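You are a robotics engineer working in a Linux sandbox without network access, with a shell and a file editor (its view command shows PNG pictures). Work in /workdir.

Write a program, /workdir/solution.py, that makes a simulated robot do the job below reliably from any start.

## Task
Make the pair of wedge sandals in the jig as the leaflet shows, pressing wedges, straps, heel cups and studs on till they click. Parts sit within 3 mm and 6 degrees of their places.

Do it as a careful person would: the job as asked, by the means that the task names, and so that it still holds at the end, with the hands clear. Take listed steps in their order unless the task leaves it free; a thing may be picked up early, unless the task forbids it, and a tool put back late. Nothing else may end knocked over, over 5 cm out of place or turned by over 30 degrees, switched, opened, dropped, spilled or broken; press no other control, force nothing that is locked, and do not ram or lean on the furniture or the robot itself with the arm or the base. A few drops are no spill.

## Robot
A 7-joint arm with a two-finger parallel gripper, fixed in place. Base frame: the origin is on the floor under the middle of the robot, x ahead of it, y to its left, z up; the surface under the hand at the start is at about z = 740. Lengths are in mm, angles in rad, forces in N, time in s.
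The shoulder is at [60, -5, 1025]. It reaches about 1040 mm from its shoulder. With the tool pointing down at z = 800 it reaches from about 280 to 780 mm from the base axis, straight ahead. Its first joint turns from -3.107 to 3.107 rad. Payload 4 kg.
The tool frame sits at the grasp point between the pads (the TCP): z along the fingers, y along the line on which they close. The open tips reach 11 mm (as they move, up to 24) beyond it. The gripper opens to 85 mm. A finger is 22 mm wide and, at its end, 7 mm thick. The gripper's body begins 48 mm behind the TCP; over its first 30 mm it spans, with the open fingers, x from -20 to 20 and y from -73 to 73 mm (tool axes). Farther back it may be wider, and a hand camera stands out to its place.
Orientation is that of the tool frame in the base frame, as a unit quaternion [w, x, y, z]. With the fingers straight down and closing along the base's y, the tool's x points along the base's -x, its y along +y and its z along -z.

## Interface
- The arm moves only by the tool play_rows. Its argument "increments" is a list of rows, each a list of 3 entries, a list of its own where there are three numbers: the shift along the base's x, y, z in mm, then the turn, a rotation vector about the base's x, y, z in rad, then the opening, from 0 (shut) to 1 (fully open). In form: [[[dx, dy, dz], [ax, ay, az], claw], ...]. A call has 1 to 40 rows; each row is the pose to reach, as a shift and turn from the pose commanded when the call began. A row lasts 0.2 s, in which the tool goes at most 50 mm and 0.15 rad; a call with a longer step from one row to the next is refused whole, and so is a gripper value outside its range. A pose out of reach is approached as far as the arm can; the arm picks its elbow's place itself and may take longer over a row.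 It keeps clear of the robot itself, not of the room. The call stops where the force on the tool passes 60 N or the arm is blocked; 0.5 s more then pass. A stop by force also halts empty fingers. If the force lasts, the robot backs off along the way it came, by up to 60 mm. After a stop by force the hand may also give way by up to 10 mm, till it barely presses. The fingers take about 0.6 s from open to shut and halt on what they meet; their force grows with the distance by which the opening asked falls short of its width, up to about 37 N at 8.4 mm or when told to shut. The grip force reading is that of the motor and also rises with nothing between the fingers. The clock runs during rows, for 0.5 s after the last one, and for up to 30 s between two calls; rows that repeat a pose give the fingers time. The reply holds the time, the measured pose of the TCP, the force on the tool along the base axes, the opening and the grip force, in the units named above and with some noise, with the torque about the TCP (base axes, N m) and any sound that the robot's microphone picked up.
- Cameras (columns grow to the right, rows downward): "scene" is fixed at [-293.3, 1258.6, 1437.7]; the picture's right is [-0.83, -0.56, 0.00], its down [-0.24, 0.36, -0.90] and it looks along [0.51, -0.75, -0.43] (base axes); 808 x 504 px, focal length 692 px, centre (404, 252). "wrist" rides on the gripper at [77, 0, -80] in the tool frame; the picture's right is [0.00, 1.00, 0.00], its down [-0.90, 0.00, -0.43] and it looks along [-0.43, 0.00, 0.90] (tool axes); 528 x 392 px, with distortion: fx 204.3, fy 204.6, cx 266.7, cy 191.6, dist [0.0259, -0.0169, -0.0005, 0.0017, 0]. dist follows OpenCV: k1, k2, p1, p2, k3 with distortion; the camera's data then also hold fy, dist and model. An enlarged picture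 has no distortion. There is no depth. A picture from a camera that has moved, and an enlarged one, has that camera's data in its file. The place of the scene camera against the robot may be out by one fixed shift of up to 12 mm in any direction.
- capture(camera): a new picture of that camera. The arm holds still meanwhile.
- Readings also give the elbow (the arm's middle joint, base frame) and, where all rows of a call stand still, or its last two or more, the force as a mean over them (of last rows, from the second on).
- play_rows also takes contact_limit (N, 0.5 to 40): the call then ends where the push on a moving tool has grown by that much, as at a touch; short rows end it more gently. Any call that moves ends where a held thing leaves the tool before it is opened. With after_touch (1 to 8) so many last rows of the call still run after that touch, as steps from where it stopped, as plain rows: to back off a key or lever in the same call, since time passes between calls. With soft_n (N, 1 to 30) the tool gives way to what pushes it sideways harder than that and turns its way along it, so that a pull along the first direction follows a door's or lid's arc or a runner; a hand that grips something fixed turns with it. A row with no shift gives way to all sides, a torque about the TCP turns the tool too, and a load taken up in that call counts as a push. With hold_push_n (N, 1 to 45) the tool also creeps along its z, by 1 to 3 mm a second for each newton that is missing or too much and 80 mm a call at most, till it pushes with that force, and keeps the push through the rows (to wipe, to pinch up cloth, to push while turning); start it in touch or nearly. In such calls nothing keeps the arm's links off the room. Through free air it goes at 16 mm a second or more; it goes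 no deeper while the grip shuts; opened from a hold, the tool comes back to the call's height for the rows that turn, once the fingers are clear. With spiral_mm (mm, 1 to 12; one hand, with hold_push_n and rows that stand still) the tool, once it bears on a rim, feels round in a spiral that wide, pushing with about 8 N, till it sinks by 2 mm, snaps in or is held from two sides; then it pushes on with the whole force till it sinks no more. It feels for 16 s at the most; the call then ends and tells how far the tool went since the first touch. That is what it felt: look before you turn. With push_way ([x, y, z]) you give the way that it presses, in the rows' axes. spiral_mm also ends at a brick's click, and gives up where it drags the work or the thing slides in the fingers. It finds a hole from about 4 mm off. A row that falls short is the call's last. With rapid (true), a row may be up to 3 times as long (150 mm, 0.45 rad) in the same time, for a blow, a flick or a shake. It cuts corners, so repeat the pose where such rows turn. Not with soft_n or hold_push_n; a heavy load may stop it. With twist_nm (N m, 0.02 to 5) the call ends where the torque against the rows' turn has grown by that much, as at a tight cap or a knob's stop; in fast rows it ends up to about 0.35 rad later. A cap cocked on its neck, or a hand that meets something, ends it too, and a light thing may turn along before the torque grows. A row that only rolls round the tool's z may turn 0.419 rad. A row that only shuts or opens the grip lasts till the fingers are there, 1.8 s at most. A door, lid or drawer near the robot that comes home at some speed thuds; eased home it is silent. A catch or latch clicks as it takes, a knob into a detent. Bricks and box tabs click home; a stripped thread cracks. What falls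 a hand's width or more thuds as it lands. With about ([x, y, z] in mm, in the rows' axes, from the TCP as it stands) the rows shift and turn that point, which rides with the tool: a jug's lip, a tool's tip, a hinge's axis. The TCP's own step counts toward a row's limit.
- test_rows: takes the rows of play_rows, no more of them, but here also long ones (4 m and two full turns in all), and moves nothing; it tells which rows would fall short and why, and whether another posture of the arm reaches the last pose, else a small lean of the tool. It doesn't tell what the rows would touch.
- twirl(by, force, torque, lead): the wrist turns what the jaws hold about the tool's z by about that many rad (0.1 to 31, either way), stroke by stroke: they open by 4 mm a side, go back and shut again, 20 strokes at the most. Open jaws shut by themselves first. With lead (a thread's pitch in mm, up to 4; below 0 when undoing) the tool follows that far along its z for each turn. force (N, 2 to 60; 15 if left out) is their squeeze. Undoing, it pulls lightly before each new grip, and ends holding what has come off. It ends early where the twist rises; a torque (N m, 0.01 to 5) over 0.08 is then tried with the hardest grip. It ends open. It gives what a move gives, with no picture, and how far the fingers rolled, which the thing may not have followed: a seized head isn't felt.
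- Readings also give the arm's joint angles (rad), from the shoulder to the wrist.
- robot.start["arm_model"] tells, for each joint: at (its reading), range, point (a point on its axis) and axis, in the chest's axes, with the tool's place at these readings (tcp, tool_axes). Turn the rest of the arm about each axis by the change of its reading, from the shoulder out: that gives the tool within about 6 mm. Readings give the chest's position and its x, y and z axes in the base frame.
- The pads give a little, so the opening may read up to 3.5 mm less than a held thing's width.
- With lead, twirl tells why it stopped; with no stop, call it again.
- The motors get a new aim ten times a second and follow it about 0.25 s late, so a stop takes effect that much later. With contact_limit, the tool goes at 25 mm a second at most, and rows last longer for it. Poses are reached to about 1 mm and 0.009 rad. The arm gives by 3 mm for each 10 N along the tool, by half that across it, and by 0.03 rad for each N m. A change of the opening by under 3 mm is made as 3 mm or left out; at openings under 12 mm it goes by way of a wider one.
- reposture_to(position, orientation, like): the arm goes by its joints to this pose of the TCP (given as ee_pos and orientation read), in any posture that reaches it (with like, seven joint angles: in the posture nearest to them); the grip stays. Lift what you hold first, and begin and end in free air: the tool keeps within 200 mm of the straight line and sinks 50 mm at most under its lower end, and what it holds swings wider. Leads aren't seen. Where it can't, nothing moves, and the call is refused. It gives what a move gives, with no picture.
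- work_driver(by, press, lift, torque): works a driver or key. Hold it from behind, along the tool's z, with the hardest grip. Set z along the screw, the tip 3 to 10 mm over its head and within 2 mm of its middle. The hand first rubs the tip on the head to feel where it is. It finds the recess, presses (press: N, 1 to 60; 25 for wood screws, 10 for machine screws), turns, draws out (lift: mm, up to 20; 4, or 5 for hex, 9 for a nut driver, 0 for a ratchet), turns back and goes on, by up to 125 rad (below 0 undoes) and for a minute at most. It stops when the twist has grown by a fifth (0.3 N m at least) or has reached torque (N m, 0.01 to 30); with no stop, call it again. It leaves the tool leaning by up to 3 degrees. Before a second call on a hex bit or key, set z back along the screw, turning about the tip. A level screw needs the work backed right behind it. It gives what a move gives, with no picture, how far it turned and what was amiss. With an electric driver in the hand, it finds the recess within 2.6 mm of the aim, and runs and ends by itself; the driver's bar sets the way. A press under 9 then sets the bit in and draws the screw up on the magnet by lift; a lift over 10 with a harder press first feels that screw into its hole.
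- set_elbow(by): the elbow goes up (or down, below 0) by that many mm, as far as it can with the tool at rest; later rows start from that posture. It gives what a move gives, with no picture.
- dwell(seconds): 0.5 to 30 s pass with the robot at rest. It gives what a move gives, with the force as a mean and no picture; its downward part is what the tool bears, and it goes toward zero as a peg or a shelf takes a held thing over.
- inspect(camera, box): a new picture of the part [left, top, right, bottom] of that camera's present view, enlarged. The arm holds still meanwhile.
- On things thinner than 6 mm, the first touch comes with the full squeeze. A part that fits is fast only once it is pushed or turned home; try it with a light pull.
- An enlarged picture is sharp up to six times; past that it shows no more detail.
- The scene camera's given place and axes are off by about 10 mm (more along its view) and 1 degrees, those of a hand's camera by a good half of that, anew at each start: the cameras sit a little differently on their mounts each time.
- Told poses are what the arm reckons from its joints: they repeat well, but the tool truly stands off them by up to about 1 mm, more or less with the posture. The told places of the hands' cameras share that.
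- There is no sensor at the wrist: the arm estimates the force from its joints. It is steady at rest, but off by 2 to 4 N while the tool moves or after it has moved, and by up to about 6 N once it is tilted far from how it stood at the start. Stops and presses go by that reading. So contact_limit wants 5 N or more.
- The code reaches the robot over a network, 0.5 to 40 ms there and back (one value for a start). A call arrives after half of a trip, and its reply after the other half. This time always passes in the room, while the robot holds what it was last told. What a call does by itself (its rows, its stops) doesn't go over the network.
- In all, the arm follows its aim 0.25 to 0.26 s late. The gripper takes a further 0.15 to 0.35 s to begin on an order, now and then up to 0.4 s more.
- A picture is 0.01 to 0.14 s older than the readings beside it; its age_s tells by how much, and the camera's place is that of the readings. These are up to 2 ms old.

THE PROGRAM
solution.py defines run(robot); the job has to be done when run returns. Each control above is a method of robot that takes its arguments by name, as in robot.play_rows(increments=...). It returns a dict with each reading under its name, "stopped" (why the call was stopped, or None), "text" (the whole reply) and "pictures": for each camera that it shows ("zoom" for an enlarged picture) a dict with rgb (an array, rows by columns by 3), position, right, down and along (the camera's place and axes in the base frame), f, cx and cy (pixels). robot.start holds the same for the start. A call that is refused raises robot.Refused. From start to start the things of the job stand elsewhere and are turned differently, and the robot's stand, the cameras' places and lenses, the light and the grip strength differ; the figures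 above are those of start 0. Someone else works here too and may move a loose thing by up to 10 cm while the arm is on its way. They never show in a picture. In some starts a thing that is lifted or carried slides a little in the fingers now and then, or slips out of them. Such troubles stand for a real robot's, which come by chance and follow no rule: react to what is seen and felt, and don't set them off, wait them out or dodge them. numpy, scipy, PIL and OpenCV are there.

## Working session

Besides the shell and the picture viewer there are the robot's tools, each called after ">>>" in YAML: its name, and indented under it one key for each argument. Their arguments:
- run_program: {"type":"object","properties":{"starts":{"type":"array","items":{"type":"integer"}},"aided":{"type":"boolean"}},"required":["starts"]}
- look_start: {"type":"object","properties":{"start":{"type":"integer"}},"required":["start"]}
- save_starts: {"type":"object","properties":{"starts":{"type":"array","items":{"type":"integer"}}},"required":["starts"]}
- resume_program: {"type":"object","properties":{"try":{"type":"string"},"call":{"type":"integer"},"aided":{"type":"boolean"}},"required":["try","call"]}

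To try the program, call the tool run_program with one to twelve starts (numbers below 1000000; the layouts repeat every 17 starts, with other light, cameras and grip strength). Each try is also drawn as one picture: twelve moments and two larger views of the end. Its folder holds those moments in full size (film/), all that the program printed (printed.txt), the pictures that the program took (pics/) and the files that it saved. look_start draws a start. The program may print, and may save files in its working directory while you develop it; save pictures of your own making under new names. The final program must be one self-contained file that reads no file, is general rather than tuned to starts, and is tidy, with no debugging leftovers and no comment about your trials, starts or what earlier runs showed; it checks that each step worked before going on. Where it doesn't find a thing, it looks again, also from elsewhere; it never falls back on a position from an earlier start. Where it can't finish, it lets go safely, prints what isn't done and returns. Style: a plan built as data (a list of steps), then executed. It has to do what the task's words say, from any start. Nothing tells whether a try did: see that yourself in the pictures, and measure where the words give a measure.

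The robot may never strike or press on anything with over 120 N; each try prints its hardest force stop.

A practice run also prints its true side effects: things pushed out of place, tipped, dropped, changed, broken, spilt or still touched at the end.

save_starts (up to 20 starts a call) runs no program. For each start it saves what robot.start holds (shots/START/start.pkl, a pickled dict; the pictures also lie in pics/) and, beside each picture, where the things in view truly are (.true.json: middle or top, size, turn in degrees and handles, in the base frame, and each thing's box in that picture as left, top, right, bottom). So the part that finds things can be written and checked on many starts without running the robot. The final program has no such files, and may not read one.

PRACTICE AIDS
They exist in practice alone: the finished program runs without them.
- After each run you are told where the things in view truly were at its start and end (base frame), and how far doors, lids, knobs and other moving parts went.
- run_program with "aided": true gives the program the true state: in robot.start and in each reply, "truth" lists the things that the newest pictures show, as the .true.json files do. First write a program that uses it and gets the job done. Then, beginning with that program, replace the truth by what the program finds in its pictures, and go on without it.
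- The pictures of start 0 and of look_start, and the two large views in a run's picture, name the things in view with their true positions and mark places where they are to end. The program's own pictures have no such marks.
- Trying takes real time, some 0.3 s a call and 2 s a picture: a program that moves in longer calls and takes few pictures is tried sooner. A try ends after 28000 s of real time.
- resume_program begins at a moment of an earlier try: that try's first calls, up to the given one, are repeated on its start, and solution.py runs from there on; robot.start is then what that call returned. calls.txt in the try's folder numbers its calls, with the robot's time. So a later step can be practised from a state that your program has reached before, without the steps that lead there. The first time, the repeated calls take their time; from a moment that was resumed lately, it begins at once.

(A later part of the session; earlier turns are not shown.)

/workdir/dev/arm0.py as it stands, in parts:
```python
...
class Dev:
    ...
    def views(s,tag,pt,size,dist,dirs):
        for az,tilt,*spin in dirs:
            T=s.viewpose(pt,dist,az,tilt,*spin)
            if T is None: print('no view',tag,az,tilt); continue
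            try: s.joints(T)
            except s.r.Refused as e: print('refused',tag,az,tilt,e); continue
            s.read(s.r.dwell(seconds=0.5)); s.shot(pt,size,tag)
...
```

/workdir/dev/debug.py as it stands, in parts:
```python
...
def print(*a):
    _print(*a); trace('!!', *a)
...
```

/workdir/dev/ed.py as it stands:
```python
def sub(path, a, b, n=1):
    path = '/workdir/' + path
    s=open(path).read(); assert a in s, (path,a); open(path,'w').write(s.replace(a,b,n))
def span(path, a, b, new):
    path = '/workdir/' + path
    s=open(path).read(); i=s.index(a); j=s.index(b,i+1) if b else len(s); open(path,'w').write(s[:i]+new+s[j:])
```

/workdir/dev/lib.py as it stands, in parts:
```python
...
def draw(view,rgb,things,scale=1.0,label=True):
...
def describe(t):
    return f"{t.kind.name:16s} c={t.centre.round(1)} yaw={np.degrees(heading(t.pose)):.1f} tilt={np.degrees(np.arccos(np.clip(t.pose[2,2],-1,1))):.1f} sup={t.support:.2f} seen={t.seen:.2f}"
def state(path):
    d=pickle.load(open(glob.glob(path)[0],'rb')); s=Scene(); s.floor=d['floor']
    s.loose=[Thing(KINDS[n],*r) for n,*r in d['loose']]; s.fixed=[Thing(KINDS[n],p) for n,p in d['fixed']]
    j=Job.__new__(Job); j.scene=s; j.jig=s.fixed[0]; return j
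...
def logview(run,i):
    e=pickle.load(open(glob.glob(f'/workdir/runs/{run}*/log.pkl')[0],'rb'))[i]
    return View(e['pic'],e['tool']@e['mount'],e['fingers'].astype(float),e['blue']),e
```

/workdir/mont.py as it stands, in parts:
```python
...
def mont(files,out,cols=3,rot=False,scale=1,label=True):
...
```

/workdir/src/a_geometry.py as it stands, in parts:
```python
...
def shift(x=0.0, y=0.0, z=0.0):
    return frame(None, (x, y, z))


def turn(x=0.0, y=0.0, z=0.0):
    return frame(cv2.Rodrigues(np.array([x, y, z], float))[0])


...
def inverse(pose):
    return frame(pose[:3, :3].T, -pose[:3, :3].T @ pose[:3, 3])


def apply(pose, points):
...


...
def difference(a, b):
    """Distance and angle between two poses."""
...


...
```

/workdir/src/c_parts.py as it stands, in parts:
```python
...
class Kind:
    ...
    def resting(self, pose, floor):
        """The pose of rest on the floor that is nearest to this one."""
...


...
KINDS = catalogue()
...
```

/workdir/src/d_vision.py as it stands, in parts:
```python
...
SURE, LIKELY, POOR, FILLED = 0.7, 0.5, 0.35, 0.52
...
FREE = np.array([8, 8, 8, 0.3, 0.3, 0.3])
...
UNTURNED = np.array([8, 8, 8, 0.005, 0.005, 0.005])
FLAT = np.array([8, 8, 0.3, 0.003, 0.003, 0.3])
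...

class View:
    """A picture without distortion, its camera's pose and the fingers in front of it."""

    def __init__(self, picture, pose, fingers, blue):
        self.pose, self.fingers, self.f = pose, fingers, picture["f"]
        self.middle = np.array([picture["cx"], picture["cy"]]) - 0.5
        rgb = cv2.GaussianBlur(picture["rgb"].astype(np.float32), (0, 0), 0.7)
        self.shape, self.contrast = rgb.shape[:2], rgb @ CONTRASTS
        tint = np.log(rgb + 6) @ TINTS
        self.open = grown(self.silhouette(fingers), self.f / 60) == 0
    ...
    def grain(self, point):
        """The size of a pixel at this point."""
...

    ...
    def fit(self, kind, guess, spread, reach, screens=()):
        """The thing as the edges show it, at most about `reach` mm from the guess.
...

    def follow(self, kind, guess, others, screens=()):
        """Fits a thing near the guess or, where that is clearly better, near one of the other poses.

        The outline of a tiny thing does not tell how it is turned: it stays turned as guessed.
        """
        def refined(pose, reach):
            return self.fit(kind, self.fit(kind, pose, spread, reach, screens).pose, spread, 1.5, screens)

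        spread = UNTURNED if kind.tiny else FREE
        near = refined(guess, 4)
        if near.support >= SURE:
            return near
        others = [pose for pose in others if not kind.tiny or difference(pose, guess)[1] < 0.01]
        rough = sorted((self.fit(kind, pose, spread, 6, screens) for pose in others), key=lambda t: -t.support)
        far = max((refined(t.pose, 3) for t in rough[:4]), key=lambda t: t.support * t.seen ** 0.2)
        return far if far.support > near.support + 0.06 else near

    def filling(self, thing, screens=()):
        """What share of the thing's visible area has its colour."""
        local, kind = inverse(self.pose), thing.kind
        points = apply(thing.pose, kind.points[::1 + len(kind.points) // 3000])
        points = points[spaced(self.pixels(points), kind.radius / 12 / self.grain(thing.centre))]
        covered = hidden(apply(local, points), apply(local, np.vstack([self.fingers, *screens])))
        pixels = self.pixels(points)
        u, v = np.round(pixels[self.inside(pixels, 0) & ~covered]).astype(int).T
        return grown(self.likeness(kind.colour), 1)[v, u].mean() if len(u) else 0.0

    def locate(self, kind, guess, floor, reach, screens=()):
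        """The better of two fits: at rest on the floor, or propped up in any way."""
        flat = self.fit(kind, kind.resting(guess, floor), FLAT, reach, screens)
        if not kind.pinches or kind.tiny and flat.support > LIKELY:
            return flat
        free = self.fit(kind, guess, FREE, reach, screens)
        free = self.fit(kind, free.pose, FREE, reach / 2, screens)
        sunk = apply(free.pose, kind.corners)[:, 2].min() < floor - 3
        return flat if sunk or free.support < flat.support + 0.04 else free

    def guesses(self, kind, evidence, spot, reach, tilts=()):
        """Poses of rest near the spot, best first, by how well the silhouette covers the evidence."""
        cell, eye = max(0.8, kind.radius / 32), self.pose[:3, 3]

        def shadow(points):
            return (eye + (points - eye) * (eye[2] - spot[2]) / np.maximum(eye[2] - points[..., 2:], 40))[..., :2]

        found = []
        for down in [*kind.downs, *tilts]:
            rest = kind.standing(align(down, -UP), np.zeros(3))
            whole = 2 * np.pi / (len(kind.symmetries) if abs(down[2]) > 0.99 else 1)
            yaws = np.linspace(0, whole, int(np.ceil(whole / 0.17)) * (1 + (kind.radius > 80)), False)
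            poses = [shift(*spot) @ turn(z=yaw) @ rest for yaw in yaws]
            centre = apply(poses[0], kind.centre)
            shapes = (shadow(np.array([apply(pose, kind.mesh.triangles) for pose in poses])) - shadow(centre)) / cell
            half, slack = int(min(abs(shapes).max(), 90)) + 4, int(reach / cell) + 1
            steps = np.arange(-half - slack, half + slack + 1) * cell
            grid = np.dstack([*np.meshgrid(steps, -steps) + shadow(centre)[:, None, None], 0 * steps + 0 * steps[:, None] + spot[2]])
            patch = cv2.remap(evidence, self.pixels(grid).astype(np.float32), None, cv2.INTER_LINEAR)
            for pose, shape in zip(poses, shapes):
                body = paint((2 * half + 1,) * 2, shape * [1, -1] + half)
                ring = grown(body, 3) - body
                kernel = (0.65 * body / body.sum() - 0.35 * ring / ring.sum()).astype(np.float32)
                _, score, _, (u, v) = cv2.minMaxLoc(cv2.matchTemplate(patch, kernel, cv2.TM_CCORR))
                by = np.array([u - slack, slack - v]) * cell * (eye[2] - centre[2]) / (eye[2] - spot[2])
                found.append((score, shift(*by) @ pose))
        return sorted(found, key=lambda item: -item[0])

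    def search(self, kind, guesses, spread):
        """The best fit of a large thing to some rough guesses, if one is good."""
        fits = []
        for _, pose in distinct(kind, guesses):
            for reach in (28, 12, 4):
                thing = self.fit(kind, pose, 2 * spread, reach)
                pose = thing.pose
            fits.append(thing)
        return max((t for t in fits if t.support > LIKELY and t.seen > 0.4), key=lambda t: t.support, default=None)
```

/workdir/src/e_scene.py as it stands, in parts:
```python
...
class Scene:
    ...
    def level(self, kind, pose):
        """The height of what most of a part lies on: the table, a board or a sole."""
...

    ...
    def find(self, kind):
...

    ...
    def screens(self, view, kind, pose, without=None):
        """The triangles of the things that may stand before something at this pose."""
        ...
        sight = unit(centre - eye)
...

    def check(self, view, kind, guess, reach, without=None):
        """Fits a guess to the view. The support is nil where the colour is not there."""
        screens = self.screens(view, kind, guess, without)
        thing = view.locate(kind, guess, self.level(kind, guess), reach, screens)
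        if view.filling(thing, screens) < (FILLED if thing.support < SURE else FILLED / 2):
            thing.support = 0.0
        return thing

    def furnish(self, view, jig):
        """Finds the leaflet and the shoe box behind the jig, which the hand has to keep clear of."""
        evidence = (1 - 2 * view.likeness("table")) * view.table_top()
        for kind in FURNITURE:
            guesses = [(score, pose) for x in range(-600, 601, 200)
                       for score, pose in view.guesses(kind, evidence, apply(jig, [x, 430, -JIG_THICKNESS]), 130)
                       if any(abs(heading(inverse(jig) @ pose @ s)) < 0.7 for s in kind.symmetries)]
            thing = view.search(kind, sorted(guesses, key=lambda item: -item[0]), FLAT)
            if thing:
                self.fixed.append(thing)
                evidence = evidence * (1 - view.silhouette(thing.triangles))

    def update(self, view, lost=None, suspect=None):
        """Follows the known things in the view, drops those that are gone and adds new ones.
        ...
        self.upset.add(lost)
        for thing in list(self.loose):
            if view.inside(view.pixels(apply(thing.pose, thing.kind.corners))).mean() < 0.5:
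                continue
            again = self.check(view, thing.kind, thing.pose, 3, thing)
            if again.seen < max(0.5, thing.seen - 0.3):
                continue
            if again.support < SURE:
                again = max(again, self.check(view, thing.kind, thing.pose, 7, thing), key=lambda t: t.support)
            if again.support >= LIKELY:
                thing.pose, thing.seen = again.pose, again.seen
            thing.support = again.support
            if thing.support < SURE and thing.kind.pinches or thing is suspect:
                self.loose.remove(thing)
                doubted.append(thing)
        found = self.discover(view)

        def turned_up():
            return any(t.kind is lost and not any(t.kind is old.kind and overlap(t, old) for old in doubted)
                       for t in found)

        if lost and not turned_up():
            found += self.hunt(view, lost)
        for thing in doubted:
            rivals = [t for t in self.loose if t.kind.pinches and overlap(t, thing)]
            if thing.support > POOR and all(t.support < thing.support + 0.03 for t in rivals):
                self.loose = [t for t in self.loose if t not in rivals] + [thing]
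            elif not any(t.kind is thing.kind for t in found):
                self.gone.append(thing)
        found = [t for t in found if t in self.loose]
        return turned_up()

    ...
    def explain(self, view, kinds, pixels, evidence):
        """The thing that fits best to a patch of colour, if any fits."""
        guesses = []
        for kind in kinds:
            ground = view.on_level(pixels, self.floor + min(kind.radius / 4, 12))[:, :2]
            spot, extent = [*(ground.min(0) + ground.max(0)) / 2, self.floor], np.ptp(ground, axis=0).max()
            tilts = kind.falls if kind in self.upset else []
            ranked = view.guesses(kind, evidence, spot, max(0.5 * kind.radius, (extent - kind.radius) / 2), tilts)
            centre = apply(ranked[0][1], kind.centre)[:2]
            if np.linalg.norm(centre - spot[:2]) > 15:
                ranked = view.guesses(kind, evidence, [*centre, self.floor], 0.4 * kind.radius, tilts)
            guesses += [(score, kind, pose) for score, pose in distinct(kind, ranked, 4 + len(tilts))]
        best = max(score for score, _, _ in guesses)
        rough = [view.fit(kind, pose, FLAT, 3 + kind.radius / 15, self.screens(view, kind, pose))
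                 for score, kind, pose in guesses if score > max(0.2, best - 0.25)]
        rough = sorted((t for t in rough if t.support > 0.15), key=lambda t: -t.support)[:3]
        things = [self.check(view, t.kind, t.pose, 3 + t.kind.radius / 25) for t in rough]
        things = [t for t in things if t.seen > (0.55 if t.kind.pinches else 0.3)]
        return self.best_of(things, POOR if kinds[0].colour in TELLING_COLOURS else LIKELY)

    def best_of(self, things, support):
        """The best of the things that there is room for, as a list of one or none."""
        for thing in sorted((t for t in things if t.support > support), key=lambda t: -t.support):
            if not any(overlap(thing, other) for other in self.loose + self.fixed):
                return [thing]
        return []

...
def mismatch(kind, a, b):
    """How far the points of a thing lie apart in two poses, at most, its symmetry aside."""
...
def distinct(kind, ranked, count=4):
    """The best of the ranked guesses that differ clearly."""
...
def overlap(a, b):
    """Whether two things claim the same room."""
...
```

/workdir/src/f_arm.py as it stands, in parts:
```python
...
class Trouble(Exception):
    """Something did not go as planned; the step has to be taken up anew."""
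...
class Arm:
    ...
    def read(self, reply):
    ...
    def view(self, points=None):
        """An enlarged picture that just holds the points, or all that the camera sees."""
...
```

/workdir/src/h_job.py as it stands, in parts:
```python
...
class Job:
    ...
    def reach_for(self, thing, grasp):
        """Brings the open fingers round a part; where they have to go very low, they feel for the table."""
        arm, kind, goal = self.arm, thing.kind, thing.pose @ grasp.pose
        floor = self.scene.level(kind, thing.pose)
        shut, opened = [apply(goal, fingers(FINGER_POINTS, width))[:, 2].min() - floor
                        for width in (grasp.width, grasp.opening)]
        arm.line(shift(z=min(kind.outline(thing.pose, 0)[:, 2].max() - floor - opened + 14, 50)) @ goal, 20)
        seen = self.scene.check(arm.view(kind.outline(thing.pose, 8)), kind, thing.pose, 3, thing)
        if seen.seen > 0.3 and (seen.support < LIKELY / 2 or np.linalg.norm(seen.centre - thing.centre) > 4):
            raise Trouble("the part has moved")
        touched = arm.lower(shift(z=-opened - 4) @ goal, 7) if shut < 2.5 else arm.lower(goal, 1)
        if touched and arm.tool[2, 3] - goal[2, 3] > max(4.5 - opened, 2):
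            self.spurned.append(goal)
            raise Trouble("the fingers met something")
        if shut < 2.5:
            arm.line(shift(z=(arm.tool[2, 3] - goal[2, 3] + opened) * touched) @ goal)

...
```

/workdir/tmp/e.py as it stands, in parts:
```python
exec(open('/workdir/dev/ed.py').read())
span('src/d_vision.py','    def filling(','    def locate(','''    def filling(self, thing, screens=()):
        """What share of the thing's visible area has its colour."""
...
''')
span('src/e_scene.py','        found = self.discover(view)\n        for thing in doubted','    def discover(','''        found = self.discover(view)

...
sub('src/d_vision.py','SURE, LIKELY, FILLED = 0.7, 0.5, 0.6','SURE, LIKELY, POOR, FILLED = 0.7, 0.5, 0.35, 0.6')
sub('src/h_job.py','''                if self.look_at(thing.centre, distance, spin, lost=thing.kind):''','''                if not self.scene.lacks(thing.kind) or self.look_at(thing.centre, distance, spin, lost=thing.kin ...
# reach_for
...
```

```bash
cd /workdir; cat f.sh tr.sh; awk '/^STEP 7/{p=1} p' runs/036_start10/trace.txt | cut -c1-190 | head -90; grep -n "right toe" runs/036_start10/trace.txt | head -12 | cut -c1-170
```

```text
#!/bin/bash
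sed -e 's/ d=\[[^]]*\]//; s/stopped in row \([0-9]*\): the held thing.*/LEFT \1/; s/ [0-9]*\.[0-9]s play/ /; s/ seen=[0-9.]*//; s/\([0-9]\{3\}\)\.[0-9]*/\1/g' | cut -c1-120
#!/bin/bash
# tr.sh RUN [grep -v pattern]: compact trace
cat /workdir/runs/$1*/trace.txt | sed -e "s/, 'push_way': \[0, 0, -1\]//; s/'contact_limit': 6/CL/; s/'hold_push_n'/P/; s/stopped in row \([0-9]*\): the force on the tool changed.*/TOUCH \1/; s/ q=\[[^]]*\]//; s/'the tool went since the first touch'/went/; s/  */ /g" | grep -v "^ File\|^ [a-z~^]*[~^]\|view [0-9]" | grep -v "${2:-zzzz}" | cut -c1-170
STEP 7 right toe strap call=210 t=361 cpu=67
   #211 364.3s play[10] d=[-119.3  -88.2  171.8]  p=[350.5, 68.4, 1064.4] F=[0.6, 0.7, -2.4] w=70.7/0 q=[-0.4 -0.1 -0.5  1.9 -0.1  1.2  1.1]  
   #212 view 63 f=332
      HUNT right toe strap 14s ['right toe strap  c=[573.1 -80.3 754.9] yaw=47.7 tilt=90.0 sup=0.67 seen=0.97']
      + right toe strap  c=[573.1 -80.3 754.9] yaw=47.7 tilt=90.0 sup=0.67 seen=0.97
   #213 387.7s play[9] d=[ 236.5 -130.4 -224.2]  p=[588.0, -62.5, 840.1] F=[1.4, 0.6, -1.3] w=16.7/0 q=[-0.4  0.7 -0.4  1.6  0.4  0.8  1.4]  
   #214 view 64 f=411
      - right toe strap  c=[573.1 -80.3 754.9] yaw=47.7 tilt=90.0 sup=0.29 seen=0.97
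   #215 392.6s play[13] d=[-72.2 -17.7 153.8]  p=[515.3, -79.1, 994.8] F=[0.9, -1.4, -1.3] w=16.7/0 q=[-0.2  0.3 -0.1  1.6  0.   1.1  0.1]  
   #216 view 65 f=332
      + right toe strap  c=[574.1 -78.5 754.9] yaw=51.6 tilt=90.0 sup=0.66 seen=0.99
      + instep strap     c=[ 628.1 -228.7  752.1] yaw=-20.2 tilt=88.2 sup=0.91 seen=1.00
      - instep strap     c=[ 624.5 -229.5  751.5] yaw=-19.3 tilt=87.8 sup=0.50 seen=1.00
   #217 396.5s play[7] d=[  62.8   38.9 -153.7]  p=[578.3, -41.2, 840.5] F=[-0.3, -0.7, -1.5] w=16.7/0   
   #218 view 66 f=310
  PICK right toe strap  c=[574.1 -78.5 754.9] yaw=51.6 tilt=90.0 sup=0.39 seen=0.99 w=5.3 lean=10 goal=[578.28 -40.61 775.02]
   #219 399.3s play[3] d=[ -0.    0.1 -34.5]  p=[578.2, -40.6, 805.9] F=[-0.1, -0.1, -1.4] w=16.7/0   
   #220 view 67 f=639
!! right toe strap: the part has moved
   #221 401.5s play[8] d=[  0.   0. 104.]  p=[577.8, -40.6, 910.0] F=[0.2, -1.1, -0.9] w=16.7/0 q=[-0.1  0.6  0.   1.6 -0.2  0.9 -0.5]  
   #222 403.5s play[7] d=[-17.9  -4.1  84.5]  p=[560.1, -45.3, 995.3] F=[1.3, -0.7, -0.9] w=69.9/0   
   #223 view 68 f=332
      + small flower     c=[ 705.  -169.3  743. ] yaw=0.0 tilt=0.0 sup=0.69 seen=1.00
      - small flower     c=[ 705.  -169.3  743. ] yaw=59.8 tilt=0.0 sup=0.66 seen=1.00
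   #224 413.6s play[7] d=[  19.2    4.2 -153.7]  p=[579.7, -40.7, 841.1] F=[0.1, -0.4, -0.8] w=14.8/0   
   #225 view 69 f=309
  PICK right toe strap  c=[574.4 -78.4 754.9] yaw=50.2 tilt=90.0 sup=0.39 seen=0.98 w=5.3 lean=10 goal=[579.48 -40.66 775.03]
   #226 416.2s play[3] d=[ -0.    0.  -34.6]  p=[578.7, -40.7, 806.1] F=[0.4, -1.4, -0.2] w=14.8/0   
   #227 view 70 f=644
!! right toe strap: the part has moved
   #228 418.4s play[8] d=[  0.    0.  103.8]  p=[579.0, -40.4, 910.6] F=[-0.4, 0.9, -1.8] w=14.8/0 q=[-0.1  0.6  0.1  1.6 -0.2  0.9 -0.5]  
   #229 420.5s play[7] d=[-18.5  -4.2  84.5]  p=[561.0, -44.7, 994.9] F=[1.5, -0.8, -0.8] w=70.7/0   
   #230 view 71 f=332
   #231 430.0s play[7] d=[  18.4    4.9 -153.7]  p=[578.9, -40.9, 840.6] F=[0.9, -1.2, 0.1] w=15.2/0   
   #232 view 72 f=307
  PICK right toe strap  c=[574.  -77.6 754.9] yaw=50.0 tilt=90.0 sup=0.38 seen=0.98 w=5.3 lean=10 goal=[579.22 -39.88 775.03]
   #233 432.8s play[3] d=[  0.1   0.2 -34.5]  p=[579.6, -39.4, 806.5] F=[0.9, -0.1, -0.2] w=15.2/0   
   #234 view 73 f=639
!! right toe strap: the part has moved
   #235 435.0s play[8] d=[  0.    0.  103.4]  p=[579.0, -39.8, 909.8] F=[1.0, -0.3, -0.9] w=15.2/0 q=[-0.1  0.6  0.1  1.6 -0.2  0.9 -0.5]  
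   #236 437.0s play[7] d=[-17.6  -3.7  84.9]  p=[561.6, -43.2, 994.8] F=[1.6, -0.2, -2.0] w=70.7/0   
   #237 view 74 f=332
   #238 446.2s play[7] d=[  18.3    2.7 -153.6]  p=[579.8, -40.5, 840.7] F=[-0.1, -0.9, 0.7] w=15.6/0   
   #239 view 75 f=307
  PICK right toe strap  c=[574.7 -78.4 754.9] yaw=50.0 tilt=90.0 sup=0.39 seen=0.97 w=5.3 lean=10 goal=[579.91 -40.69 775.03]
   #240 448.9s play[3] d=[  0.   -0.  -34.5]  p=[579.9, -40.6, 806.1] F=[-1.0, -0.7, -1.2] w=15.6/0   
   #241 view 76 f=639
!! right toe strap: the part has moved
   #242 451.1s play[8] d=[  0.    0.  103.8]  p=[579.9, -40.5, 910.5] F=[1.3, -0.9, -1.5] w=15.6/0 q=[-0.1  0.6  0.1  1.6 -0.2  1.  -0.5]  
   #243 453.1s play[7] d=[-17.9  -4.1  84.5]  p=[561.8, -45.2, 995.2] F=[1.0, -0.5, -0.8] w=69.9/0   
   #244 view 77 f=332
   #245 462.5s play[7] d=[  17.8    4.4 -153.7]  p=[579.6, -40.9, 841.0] F=[0.8, -0.3, -0.5] w=15.2/0   
   #246 view 78 f=306
  PICK right toe strap  c=[574.5 -78.1 754.9] yaw=50.0 tilt=90.0 sup=0.38 seen=0.98 w=5.3 lean=10 goal=[579.7  -40.42 775.03]
   #247 465.2s play[3] d=[  0.    0.1 -34.6]  p=[580.2, -40.6, 806.4] F=[0.6, -0.7, 0.4] w=15.2/0   
   #248 view 79 f=639
!! right toe strap: the part has moved
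   #249 467.5s play[8] d=[  0.    0.  103.5]  p=[579.6, -40.3, 910.4] F=[1.5, -0.6, -1.3] w=15.2/0 q=[-0.1  0.6  0.1  1.6 -0.3  0.9 -0.5]  
   #250 469.5s play[7] d=[-17.5  -4.3  84.7]  p=[562.2, -45.0, 995.1] F=[1.4, -0.2, 0.0] w=69.9/0   
   #251 view 80 f=332
   #252 479.3s play[7] d=[  17.4    4.1 -153.7]  p=[579.7, -40.8, 841.0] F=[-0.8, -1.4, 0.3] w=15.6/0   
   #253 view 81 f=307
  PICK right toe strap  c=[574.4 -78.4 754.9] yaw=49.9 tilt=90.0 sup=0.38 seen=0.99 w=5.3 lean=10 goal=[579.62 -40.69 775.03]
   #254 482.0s play[3] d=[ -0.    0.  -34.6]  p=[579.6, -40.4, 806.4] F=[0.5, -0.3, 0.3] w=15.6/0   
   #255 view 82 f=643
!! right toe strap: the part has moved
   #256 484.2s play[8] d=[  0.    0.  103.5]  p=[579.7, -40.4, 910.3] F=[0.5, 0.0, 0.1] w=15.6/0 q=[-0.1  0.6  0.1  1.6 -0.3  1.  -0.5]  
   #257 486.2s play[7] d=[-18.   -3.9  84.7]  p=[562.0, -44.6, 994.8] F=[0.9, -0.4, 0.6] w=69.9/0   
   #258 view 83 f=332
   #259 495.2s play[7] d=[  17.9    4.2 -153.6]  p=[579.8, -41.0, 840.3] F=[0.4, -0.2, -1.4] w=14.8/0   
   #260 view 84 f=307
  PICK right toe strap  c=[574.5 -78.  754.9] yaw=50.0 tilt=90.0 sup=0.39 seen=0.99 w=5.3 lean=10 goal=[579.67 -40.29 775.03]
   #261 498.1s play[3] d=[ -0.    0.1 -34.4]  p=[579.4, -40.3, 806.6] F=[0.4, -1.0, -1.4] w=14.8/0   
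   #262 view 85 f=639
!! right toe strap: the part has moved
   #263 500.3s play[8] d=[  0.    0.  103.3]  p=[579.5, -40.3, 910.5] F=[0.2, 0.1, -1.7] w=14.8/0 q=[-0.1  0.6  0.1  1.6 -0.3  1.  -0.5]  
   #264 502.3s play[7] d=[-18.1  -4.1  84.8]  p=[561.6, -44.2, 995.1] F=[-0.5, -0.7, -1.2] w=70.3/0   
   #265 view 86 f=332
      + small flower     c=[ 705.5 -169.   743. ] yaw=59.8 tilt=0.0 sup=0.69 seen=1.00
      - small flower     c=[ 705.5 -169.   743. ] yaw=-0.2 tilt=0.0 sup=0.66 seen=1.00
   #266 512.2s play[7] d=[  18.5    4.1 -153.7]  p=[580.0, -40.4, 840.7] F=[2.0, -0.2, -0.9] w=15.6/0   
   #267 view 87 f=308
  PICK right toe strap  c=[574.8 -78.  754.9] yaw=50.0 tilt=90.0 sup=0.38 seen=0.98 w=5.3 lean=10 goal=[579.99 -40.23 775.04]
   #268 514.8s play[3] d=[ -0.    0.  -34.5]  p=[579.8, -40.4, 806.2] F=[0.9, 0.0, -1.2] w=15.6/0   
   #269 view 88 f=642
!! right toe strap: the part has moved
!! Stopped: the right toe strap would not go on
   #270 517.0s play[8] d=[  0.    0.  103.7]  p=[580.5, -39.8, 910.9] F=[0.7, -0.2, -0.5] w=15.6/0 q=[-0.1  0.6  0.1  1.6 -0.3  1.  -0.5]  
!! Not done: right toe strap, left narrow strap, right narrow strap, left instep strap, right instep strap, left heel cup, right heel cup, left large flower, right large flower, left small f
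21:      + right toe strap  c=[ 570.5 -112.8  758.6] yaw=83.1 tilt=100.6 sup=0.92 seen=0.86
49:      ~ 4.0 right toe strap  c=[ 569.5 -115.9  757.5] yaw=82.3 tilt=100.6 sup=0.83 seen=0.91
56:      ~ 6.3 right toe strap  c=[ 569.2 -115.   759.6] yaw=80.1 tilt=106.3 sup=0.72 seen=1.00
218:      - right toe strap  c=[ 569.2 -115.   759.6] yaw=80.1 tilt=106.3 sup=0.00 seen=1.00
314:STEP 7 right toe strap call=210 t=361 cpu=67
317:      HUNT right toe strap 14s ['right toe strap  c=[573.1 -80.3 754.9] yaw=47.7 tilt=90.0 sup=0.67 seen=0.97']
318:      + right toe strap  c=[573.1 -80.3 754.9] yaw=47.7 tilt=90.0 sup=0.67 seen=0.97
321:      - right toe strap  c=[573.1 -80.3 754.9] yaw=47.7 tilt=90.0 sup=0.29 seen=0.97
324:      + right toe strap  c=[574.1 -78.5 754.9] yaw=51.6 tilt=90.0 sup=0.66 seen=0.99
329:  PICK right toe strap  c=[574.1 -78.5 754.9] yaw=51.6 tilt=90.0 sup=0.39 seen=0.99 w=5.3 lean=10 goal=[578.28 -40.61 775.02]
332:!! right toe strap: the part has moved
340:  PICK right toe strap  c=[574.4 -78.4 754.9] yaw=50.2 tilt=90.0 sup=0.39 seen=0.98 w=5.3 lean=10 goal=[579.48 -40.66 775.03]
```

```bash
cd /workdir && sed -n 205,225p runs/036_start10/trace.txt | cut -c1-170; cat dev/show.py; python3 dev/show.py 036_start10 64 65 66 67 -c 2 -s 1.4
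```

```text
   #130 221.3s play[1] d=[0. 0. 0.]  p=[412.1, -366.0, 762.6] F=[1.2, -2.1, -1.4] w=54.7/48   
   #131 223.2s play[4] d=[ 0.  0. 25.]  p=[412.7, -366.5, 788.2] F=[1.0, -0.6, 0.3] w=51.7/46   
   #132 227.4s play[20] d=[-25.1 402.7  28.1]  p=[408.7, 3.0, 832.9] F=[-2.1, -27.5, 20.0] w=14.4/16 q=[-0.3  0.5 -0.4  2.2  0.4  0.6 -0.6] stopped in row 18: the held th
!! right wedge: stopped in row 18: the held thing left the tool; the commanded pose is now the measured one
   #133 229.4s play[1] d=[0. 0. 0.]  p=[408.7, 3.8, 833.0] F=[-0.1, -0.6, -2.8] w=63.8/0   
   #134 231.3s play[7] d=[ 0.   0.  76.9]  p=[409.3, 14.6, 904.4] F=[1.3, -0.7, -0.9] w=63.8/0   
   #135 232.5s play[3] d=[-44.5  19.3  59.1]  p=[364.2, 34.4, 963.1] F=[0.7, -1.4, -1.8] w=69.9/0   
   #136 view 44 f=355
  SEEN [-2.19 -1.23 -6.33] [-9.25  4.52  0.32] mis=24.9 sup=0.35
   #137 234.9s play[3] d=[  6.7 -30.7  31.4]  p=[371.4, 2.8, 995.1] F=[0.2, -0.4, -1.7] w=69.9/0   
   #138 view 45 f=332
      HUNT right wedge 5s ['right wedge      c=[440.6  14.8 784.9] yaw=-88.7 tilt=0.1 sup=0.86 seen=1.00']
      + right wedge      c=[440.6  14.8 784.9] yaw=-88.7 tilt=0.1 sup=0.86 seen=1.00
      - right toe strap  c=[ 569.2 -115.   759.6] yaw=80.1 tilt=106.3 sup=0.00 seen=1.00
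   #139 243.2s play[4] d=[  49.3    6.  -105. ]  p=[420.5, 9.5, 890.0] F=[0.7, 0.5, -0.3] w=63.8/0   
   #140 view 46 f=254
  PICK right wedge      c=[441.1  14.7 785.3] yaw=-88.7 tilt=0.3 sup=0.85 seen=0.97 w=54.2 lean=0 goal=[421.18   9.09 791.22]
   #141 246.3s play[4] d=[  0.5  -0.1 -55.2]  p=[421.3, 8.9, 834.5] F=[0.2, -0.8, -2.2] w=63.8/0   
   #142 view 47 f=232
   #143 248.9s play[10] d=[ -0.    0.  -43.4] {'contact_limit': 6} p=[421.3, 9.6, 791.0] F=[0.3, -1.8, 0.1] w=63.8/0   
   #144 250.5s play[1] d=[0. 0. 0.]  p=[421.4, 9.3, 791.1] F=[-0.6, -1.7, 0.6] w=55.1/48   
# show.py RUN i j k ... : logged views with their fits
exec(open('/workdir/dev/lib.py').read())
import argparse; p=argparse.ArgumentParser(); p.add_argument('run'); p.add_argument('i',nargs='*',type=int); p.add_argument('-c',type=int,default=3); p.add_argument('-s',type=float,default=1); p.add_argument('-n',action='store_true'); a=p.parse_args()
L=pickle.load(open(glob.glob(f'/workdir/runs/{a.run}*/log.pkl')[0],'rb')); ims=[]
for i in a.i or range(len(L)):
    e=L[i]; v=View(e['pic'],e['tool']@e['mount'],e['fingers'].astype(float),e['blue'])
    im=draw(v,e['pic']['rgb'],[] if a.n else [Thing(KINDS[n],p,s) for n,p,s in e['fits']],a.s); cv2.putText(im,str(i),(3,14),0,.5,(0,255,255)); ims.append(im)
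mont(ims,'/workdir/tmp/a.png',a.c)
```

View /workdir/tmp/a.png

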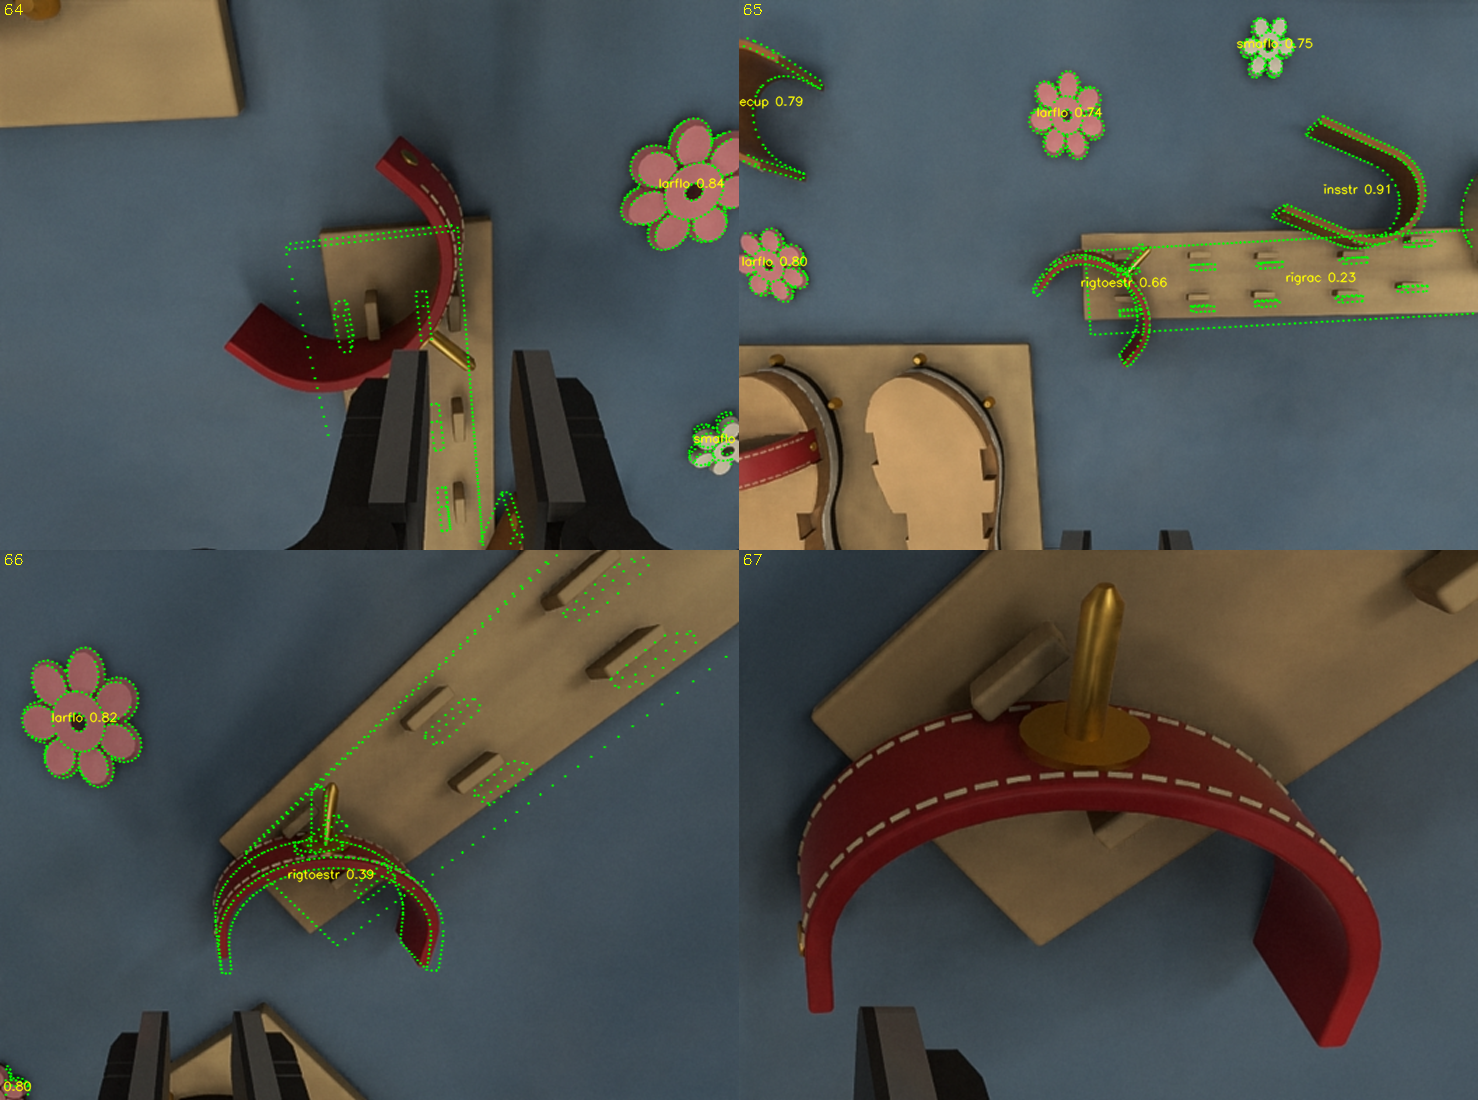

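```bash
cd /workdir && cat > dev/t29.py <<'EOF'
exec(open('/workdir/dev/lib.py').read())
j=state('runs/036_start10/state_7.pkl'); sc=j.scene; K=KINDS['right toe strap']
for i in (63,64,65,66,67,69):
    v,e=logview('036_start10',i)
    g=[p for n,p,s in logview('036_start10',65)[1]['fits'] if n==K.name][0]
    scr=sc.screens(v,K,g); print(i,'level',sc.level(K,g))
    for reach in (3,7):
        f=v.fit(K,g,FREE,reach,scr); f=v.fit(K,f.pose,FREE,reach/2,scr); print('  ',reach,describe(f),apply(f.pose,K.corners)[:,2].min().round(1), [o.kind.name for o in sc.loose if overlap(f,o)])
    r=sc.find(KINDS['right rack'])[0]
    for reaches in ((3,),(7,),(14,5),(20,8,3)):
        p=r.pose
        for reach in reaches: t=v.fit(r.kind,p,FLAT,reach,sc.screens(v,r.kind,p,r)); p=t.pose
        print('     ',reaches,describe(t))
EOF
python3 dev/t29.py
```

```text
63 level 744.0494822229955
   3 right toe strap  c=[574.2 -81.6 754.5] yaw=49.0 tilt=80.0 sup=0.84 seen=0.94 737.5 []
   7 right toe strap  c=[574.3 -81.6 754.3] yaw=49.0 tilt=80.0 sup=0.84 seen=0.93 737.3 []
      (3,) right rack       c=[ 577.  -213.1  746.4] yaw=-88.0 tilt=0.0 sup=0.15 seen=0.63
      (7,) right rack       c=[ 580.6 -212.   746.4] yaw=-87.8 tilt=0.0 sup=0.38 seen=0.63
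      (14, 5) right rack       c=[ 580.6 -211.1  746.4] yaw=-89.2 tilt=0.0 sup=0.67 seen=0.63
      (20, 8, 3) right rack       c=[ 580.6 -211.1  746.4] yaw=-89.2 tilt=0.0 sup=0.67 seen=0.63
64 level 744.0494822229955
   3 right toe strap  c=[575.4 -78.3 756.7] yaw=51.6 tilt=85.8 sup=0.43 seen=0.94 743.5 []
   7 right toe strap  c=[575.  -80.5 756.7] yaw=49.3 tilt=80.0 sup=0.76 seen=0.91 740.2 []
      (3,) right rack       c=[ 575.6 -213.2  746.4] yaw=-87.1 tilt=0.0 sup=0.13 seen=0.40
      (7,) right rack       c=[ 580.  -212.1  746.4] yaw=-85.0 tilt=0.0 sup=0.18 seen=0.42
      (14, 5) right rack       c=[ 581.2 -211.9  746.4] yaw=-84.5 tilt=0.0 sup=0.18 seen=0.42
      (20, 8, 3) right rack       c=[ 585.8 -211.7  746.5] yaw=-82.8 tilt=0.0 sup=0.20 seen=0.40
65 level 744.0494822229955
   3 right toe strap  c=[574.  -79.2 753.5] yaw=51.5 tilt=87.8 sup=0.73 seen=0.95 738.9 []
   7 right toe strap  c=[573.3 -79.9 751.8] yaw=49.3 tilt=88.7 sup=0.77 seen=0.85 738.2 []
      (3,) right rack       c=[ 577.8 -211.8  746.4] yaw=-86.8 tilt=0.0 sup=0.20 seen=0.77
      (7,) right rack       c=[ 579.1 -211.6  746.4] yaw=-87.1 tilt=0.0 sup=0.23 seen=0.77
      (14, 5) right rack       c=[ 581.5 -211.7  746.4] yaw=-89.2 tilt=0.0 sup=0.76 seen=0.77
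      (20, 8, 3) right rack       c=[ 581.5 -211.7  746.5] yaw=-89.2 tilt=0.0 sup=0.76 seen=0.77
66 level 744.0494822229955
   3 right toe strap  c=[575.5 -79.2 754.5] yaw=51.3 tilt=84.0 sup=0.63 seen=0.97 739.3 []
   7 right toe strap  c=[575.2 -79.7 754.8] yaw=50.2 tilt=83.4 sup=0.61 seen=0.98 739.6 []
      (3,) right rack       c=[ 578.7 -213.8  746.4] yaw=-86.0 tilt=0.0 sup=0.05 seen=0.46
      (7,) right rack       c=[ 579.2 -214.   746.4] yaw=-85.6 tilt=0.0 sup=0.05 seen=0.46
      (14, 5) right rack       c=[ 585.8 -210.8  746.4] yaw=-83.3 tilt=0.0 sup=0.09 seen=0.46
      (20, 8, 3) right rack       c=[ 582.4 -211.2  746.4] yaw=-89.3 tilt=0.1 sup=0.62 seen=0.45
67 level 744.0494822229955
   3 right toe strap  c=[575.5 -78.9 755.2] yaw=51.3 tilt=82.3 sup=0.49 seen=0.98 739.2 []
   7 right toe strap  c=[575.6 -80.  755.9] yaw=49.8 tilt=80.2 sup=0.61 seen=0.99 739.3 []
      (3,) right rack       c=[ 578.9 -213.5  746.4] yaw=-85.9 tilt=0.0 sup=0.09 seen=0.19
      (7,) right rack       c=[ 575.2 -212.1  746.4] yaw=-87.4 tilt=0.0 sup=0.08 seen=0.19
      (14, 5) right rack       c=[ 570.4 -210.9  746.4] yaw=-89.1 tilt=0.0 sup=0.18 seen=0.19
      (20, 8, 3) right rack       c=[ 573.2 -210.8  746.4] yaw=-88.2 tilt=0.0 sup=0.10 seen=0.20
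69 level 744.0494822229955
   3 right toe strap  c=[575.3 -79.1 754.9] yaw=50.4 tilt=83.4 sup=0.63 seen=0.99 739.4 []
   7 right toe strap  c=[575.3 -79.2 755. ] yaw=50.4 tilt=83.1 sup=0.63 seen=0.99 739.4 []
      (3,) right rack       c=[ 577.6 -214.9  746.4] yaw=-86.7 tilt=0.0 sup=0.05 seen=0.45
      (7,) right rack       c=[ 579.2 -213.2  746.4] yaw=-85.4 tilt=0.0 sup=0.05 seen=0.46
      (14, 5) right rack       c=[ 585.9 -211.2  746.5] yaw=-82.6 tilt=0.0 sup=0.08 seen=0.46
      (20, 8, 3) right rack       c=[ 582.4 -210.7  746.5] yaw=-89.3 tilt=0.1 sup=0.63 seen=0.45
```

```bash
cd /workdir && cat > dev/t29.py <<'EOF'
exec(open('/workdir/dev/lib.py').read())
j=state('runs/036_start10/state_7.pkl'); sc=j.scene; K=KINDS['right toe strap']
for i in (64,65,66,67,69):
    v,e=logview('036_start10',i)
    g=[p for n,p,s in logview('036_start10',65)[1]['fits'] if n==K.name][0]
    scr=sc.screens(v,K,g); print(i,v.grain(g[:3,3]))
    for reaches in ((3,1.5),(3,1.5,3,1.5),(7,3.5),(7,3.5,1.5),(5,5,3,1.5),(7,3.5,3.5,3.5,1.5)):
        p=g
        for reach in reaches: t=v.fit(K,p,FREE,reach,scr); p=t.pose
        print('     ',reaches,describe(t)[16:])
    c=shift(*apply(g,K.centre)); t0=time.process_time()
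    t=v.follow(K,g,[c@turn(x,y)@inverse(c)@g for x in (-.17,0,.17) for y in (-.17,0,.17)],scr); print('   follow',describe(t)[16:],time.process_time()-t0)
EOF
python3 dev/t29.py
```

```text
64 0.4024094778526056
      (3, 1.5)  c=[575.4 -78.3 756.7] yaw=51.6 tilt=85.8 sup=0.43 seen=0.94
      (3, 1.5, 3, 1.5)  c=[575.  -80.5 756.7] yaw=49.3 tilt=80.0 sup=0.77 seen=0.92
      (7, 3.5)  c=[575.  -80.5 756.7] yaw=49.3 tilt=80.0 sup=0.76 seen=0.91
      (7, 3.5, 1.5)  c=[575.  -80.5 756.7] yaw=49.3 tilt=80.0 sup=0.76 seen=0.92
      (5, 5, 3, 1.5)  c=[575.  -80.5 756.7] yaw=49.3 tilt=80.0 sup=0.77 seen=0.92
      (7, 3.5, 3.5, 3.5, 1.5)  c=[575.  -80.5 756.7] yaw=49.3 tilt=80.0 sup=0.76 seen=0.92
   follow  c=[575.  -80.5 756.7] yaw=49.3 tilt=80.0 sup=0.77 seen=0.92 0.28127522400000005
65 0.9261776178683981
      (3, 1.5)  c=[574.  -79.2 753.5] yaw=51.5 tilt=87.8 sup=0.73 seen=0.95
      (3, 1.5, 3, 1.5)  c=[574.  -79.2 753.6] yaw=51.6 tilt=87.7 sup=0.72 seen=0.95
      (7, 3.5)  c=[573.3 -79.9 751.8] yaw=49.3 tilt=88.7 sup=0.77 seen=0.85
      (7, 3.5, 1.5)  c=[573.4 -79.9 751.8] yaw=49.4 tilt=88.8 sup=0.78 seen=0.86
      (5, 5, 3, 1.5)  c=[573.4 -79.9 751.8] yaw=49.3 tilt=88.7 sup=0.77 seen=0.86
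      (7, 3.5, 3.5, 3.5, 1.5)  c=[573.4 -79.9 751.7] yaw=49.3 tilt=88.7 sup=0.77 seen=0.86
   follow  c=[574.1 -79.2 753.5] yaw=51.7 tilt=87.7 sup=0.72 seen=0.95 0.01614838900000004
66 0.5449444481411273
      (3, 1.5)  c=[575.5 -79.2 754.5] yaw=51.3 tilt=84.0 sup=0.63 seen=0.97
      (3, 1.5, 3, 1.5)  c=[575.5 -79.2 754.6] yaw=51.3 tilt=84.0 sup=0.62 seen=0.98
      (7, 3.5)  c=[575.2 -79.7 754.8] yaw=50.2 tilt=83.4 sup=0.61 seen=0.98
      (7, 3.5, 1.5)  c=[575.2 -79.6 754.9] yaw=50.3 tilt=83.6 sup=0.61 seen=0.98
      (5, 5, 3, 1.5)  c=[575.2 -79.6 754.8] yaw=50.3 tilt=83.6 sup=0.61 seen=0.98
      (7, 3.5, 3.5, 3.5, 1.5)  c=[575.2 -79.7 754.9] yaw=50.3 tilt=83.6 sup=0.61 seen=0.98
   follow  c=[575.5 -79.2 754.6] yaw=51.3 tilt=83.9 sup=0.62 seen=0.98 0.2535317749999999
67 0.21620689109932228
      (3, 1.5)  c=[575.5 -78.9 755.2] yaw=51.3 tilt=82.3 sup=0.49 seen=0.98
      (3, 1.5, 3, 1.5)  c=[575.7 -79.5 755.6] yaw=50.7 tilt=80.7 sup=0.57 seen=0.99
      (7, 3.5)  c=[575.6 -80.  755.9] yaw=49.8 tilt=80.2 sup=0.61 seen=0.99
      (7, 3.5, 1.5)  c=[575.5 -80.4 756.2] yaw=49.3 tilt=79.6 sup=0.76 seen=0.99
      (5, 5, 3, 1.5)  c=[575.5 -80.4 756.2] yaw=49.3 tilt=79.6 sup=0.76 seen=0.99
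      (7, 3.5, 3.5, 3.5, 1.5)  c=[575.5 -80.4 756.2] yaw=49.3 tilt=79.6 sup=0.76 seen=0.99
   follow  c=[575.5 -80.4 756.2] yaw=49.3 tilt=79.6 sup=0.76 seen=0.99 0.5136718020000002
69 0.5475441091618511
      (3, 1.5)  c=[575.3 -79.1 754.9] yaw=50.4 tilt=83.4 sup=0.63 seen=0.99
      (3, 1.5, 3, 1.5)  c=[575.3 -79.2 754.9] yaw=50.4 tilt=83.4 sup=0.63 seen=0.99
      (7, 3.5)  c=[575.3 -79.2 755. ] yaw=50.4 tilt=83.1 sup=0.63 seen=0.99
      (7, 3.5, 1.5)  c=[575.3 -79.2 755. ] yaw=50.4 tilt=83.4 sup=0.63 seen=0.99
      (5, 5, 3, 1.5)  c=[575.3 -79.2 754.9] yaw=50.4 tilt=83.4 sup=0.63 seen=0.99
      (7, 3.5, 3.5, 3.5, 1.5)  c=[575.3 -79.2 755. ] yaw=50.4 tilt=83.3 sup=0.63 seen=0.99
   follow  c=[575.3 -79.1 754.9] yaw=50.4 tilt=83.5 sup=0.63 seen=0.99 0.25178852099999993
```

```bash
cd /workdir && cat dev/ed.py && python3 - <<'EOF'
exec(open('dev/ed.py').read())
V='src/d_vision.py'; S='src/e_scene.py'; J='src/h_job.py'
span(V,'    def follow(self','    def filling(','''    def refine(self, kind, guess, spread, reach, screens=()):
        """Fits again and again, each time with less reach."""
        thing = self.fit(kind, guess, spread, reach, screens)
        return self.refine(kind, thing.pose, spread, reach / 2.2, screens) if reach > 2.9 else thing

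    def follow(self, kind, guess, others, screens=()):
        """Fits a thing near the guess or, where that is clearly better, near one of the other poses.

        The outline of a tiny thing does not tell how it is turned: it stays turned as guessed.
        """
        spread = UNTURNED if kind.tiny else FREE
        near = self.refine(kind, guess, spread, 4, screens)
        if near.support >= SURE:
            return near
        others = [pose for pose in others if not kind.tiny or difference(pose, guess)[1] < 0.01]
        rough = best_first(self.fit(kind, pose, spread, 6, screens) for pose in others)
        far = max((self.refine(kind, thing.pose, spread, 3, screens) for thing in rough[:4]),
                  key=lambda thing: thing.support * thing.seen ** 0.2)
        return far if far.support > near.support + 0.06 else near

''')
span(V,'    def locate(self','    def guesses(','')
s=open(V).read(); i=s.index('        fits = []\n')
s=s[:i]+'''        fits = [self.refine(kind, pose, 2 * spread, 28) for _, pose in distinct(kind, guesses)]
        return next((t for t in best_first(fits) if t.support > LIKELY and t.seen > 0.4), None)
'''
open(V,'w').write(s)
sub(V,'''class View:
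''','''def best_first(things):
    return sorted(things, key=lambda thing: -thing.support)


class View:
''')
span(S,'    def check(self','    def furnish(','''    def check(self, view, kind, guess, reach, without=None):
        """Fits a guess to the view: at rest or, if that is clearly better, propped up in any way.

        The support is nil where the colour is not there.
        """
        screens = self.screens(view, kind, guess, without)
        thing = view.refine(kind, kind.resting(guess, self.level(kind, guess)), FLAT, reach, screens)
        if kind.pinches and not (kind.tiny and thing.support > LIKELY):
            free = view.refine(kind, guess, FREE, reach, screens)
            sunk = apply(free.pose, kind.corners)[:, 2].min() < self.floor - 3
            thing = thing if sunk or free.support < thing.support + 0.04 else free
        if view.filling(thing, screens) < (FILLED if thing.support < SURE else FILLED / 2):
            thing.support = 0.0
        return thing

''')
sub(S,'''                again = max(again, self.check(view, thing.kind, thing.pose, 7, thing), key=lambda t: t.support)
''','''                reach = 7 if thing.kind.pinches else 20
                again = best_first([again, self.check(view, thing.kind, thing.pose, reach, thing)])[0]
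''')
sub(S,'''            if thing.support < SURE and thing.kind.pinches or thing is suspect:''','''            if thing.support < (SURE if thing.kind.pinches else POOR) or thing is suspect:''')
sub(S,'''                self.gone.append(thing)
''','''                (self.gone if thing.kind.pinches else self.loose).append(thing)
''')
sub(S,'''        rough = sorted((t for t in rough if t.support > 0.15), key=lambda t: -t.support)[:3]''','''        rough = best_first(t for t in rough if t.support > 0.15)[:3]''')
sub(S,'''sorted((t for t in things if t.support > support), key=lambda t: -t.support):''','''best_first(t for t in things if t.support > support):''')
sub(J,'''> 4):
            raise Trouble("the part has moved")''','''> 4):
            self.spurned.append(goal)
            raise Trouble("the part has moved")''')
EOF
grep -n "locate" src/*.py dev/debug.py; cat > dev/t30.py <<'EOF'
# replay updates: t30.py RUN STATE views...
exec(open('/workdir/dev/lib.py').read())
j=state(f'runs/{sys.argv[1]}/state_{sys.argv[2]}.pkl'); sc=j.scene; ims=[]
for i in sys.argv[3:]:
    v,e=logview(sys.argv[1],int(i)); old={t:t.pose for t in sc.loose}; t0=time.process_time(); sc.update(v); print('view',i,f'{time.process_time()-t0:.1f}s')
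    for t in sc.loose:
        if t not in old: print('  +',describe(t))
        elif mismatch(t.kind,old[t],t.pose)>2: print('  ~',describe(t))
    for t in old:
        if t not in sc.loose: print('  -',describe(t))
    ims.append(draw(v,e['pic']['rgb'],sc.loose))
mont(ims,'/workdir/tmp/a.png',3)
EOF
python3 dev/t30.py 036_start10 7 63 64 65 66 68 69; python3 dev/t4.py $(seq 1 16)
```

```text
def sub(path, a, b, n=1):
    path = '/workdir/' + path
    s=open(path).read(); assert a in s, (path,a); open(path,'w').write(s.replace(a,b,n))
def span(path, a, b, new):
    path = '/workdir/' + path
    s=open(path).read(); i=s.index(a); j=s.index(b,i+1) if b else len(s); open(path,'w').write(s[:i]+new+s[j:])
view 63 1.0s
  ~ right rack       c=[ 580.6 -211.1  746.5] yaw=-89.2 tilt=0.0 sup=0.67 seen=0.63
  + right toe strap  c=[576.2 -80.5 752.9] yaw=53.6 tilt=82.7 sup=0.70 seen=0.86
view 64 0.4s
  ~ right toe strap  c=[575.  -80.6 756.7] yaw=49.3 tilt=80.0 sup=0.78 seen=0.93
view 65 0.9s
  ~ right toe strap  c=[574.4 -80.9 754.5] yaw=50.0 tilt=80.4 sup=0.78 seen=0.99
  + instep strap     c=[ 628.1 -228.7  752.1] yaw=-20.2 tilt=88.3 sup=0.91 seen=1.00
  - instep strap     c=[ 626.6 -226.5  755.3] yaw=-14.5 tilt=89.4 sup=0.51 seen=1.00
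view 66 0.2s
  ~ right toe strap  c=[575.6 -80.8 756.3] yaw=49.4 tilt=79.5 sup=0.72 seen=0.99
view 68 1.2s
  ~ right toe strap  c=[574.5 -80.8 753.3] yaw=49.7 tilt=81.4 sup=0.81 seen=0.96
  + small flower     c=[ 705.  -169.3  743. ] yaw=-0.0 tilt=0.0 sup=0.69 seen=1.00
  - small flower     c=[ 705.  -169.3  743. ] yaw=59.8 tilt=0.0 sup=0.65 seen=1.00
view 69 0.2s
  ~ right toe strap  c=[575.6 -80.2 756.4] yaw=49.4 tilt=79.3 sup=0.71 seen=0.99
1: 20s
2: 19s
3: 21s
4: 19s
5: 19s MISS right toe strap[764.0, 323.0, 751.0] t91; N=2 left toe strap: [766. 326. 750.] t90 s0.68; N=0 right toe strap: ;
6: 19s MISS right toe strap[741.0, 362.0, 757.0] t79; N=2 left toe strap: [743. 365. 751.] t90 s0.56; N=0 right toe strap: ;
7: 19s
8: 18s
9: 22s
10: 20s N=1 stud: ;
11: 18s
12: 20s N=3 narrow strap: [502. -48. 770.] t6 s0.52; N=1 stud: ;
13: 20s
14: 21s
15: 24s
16: 21s
```

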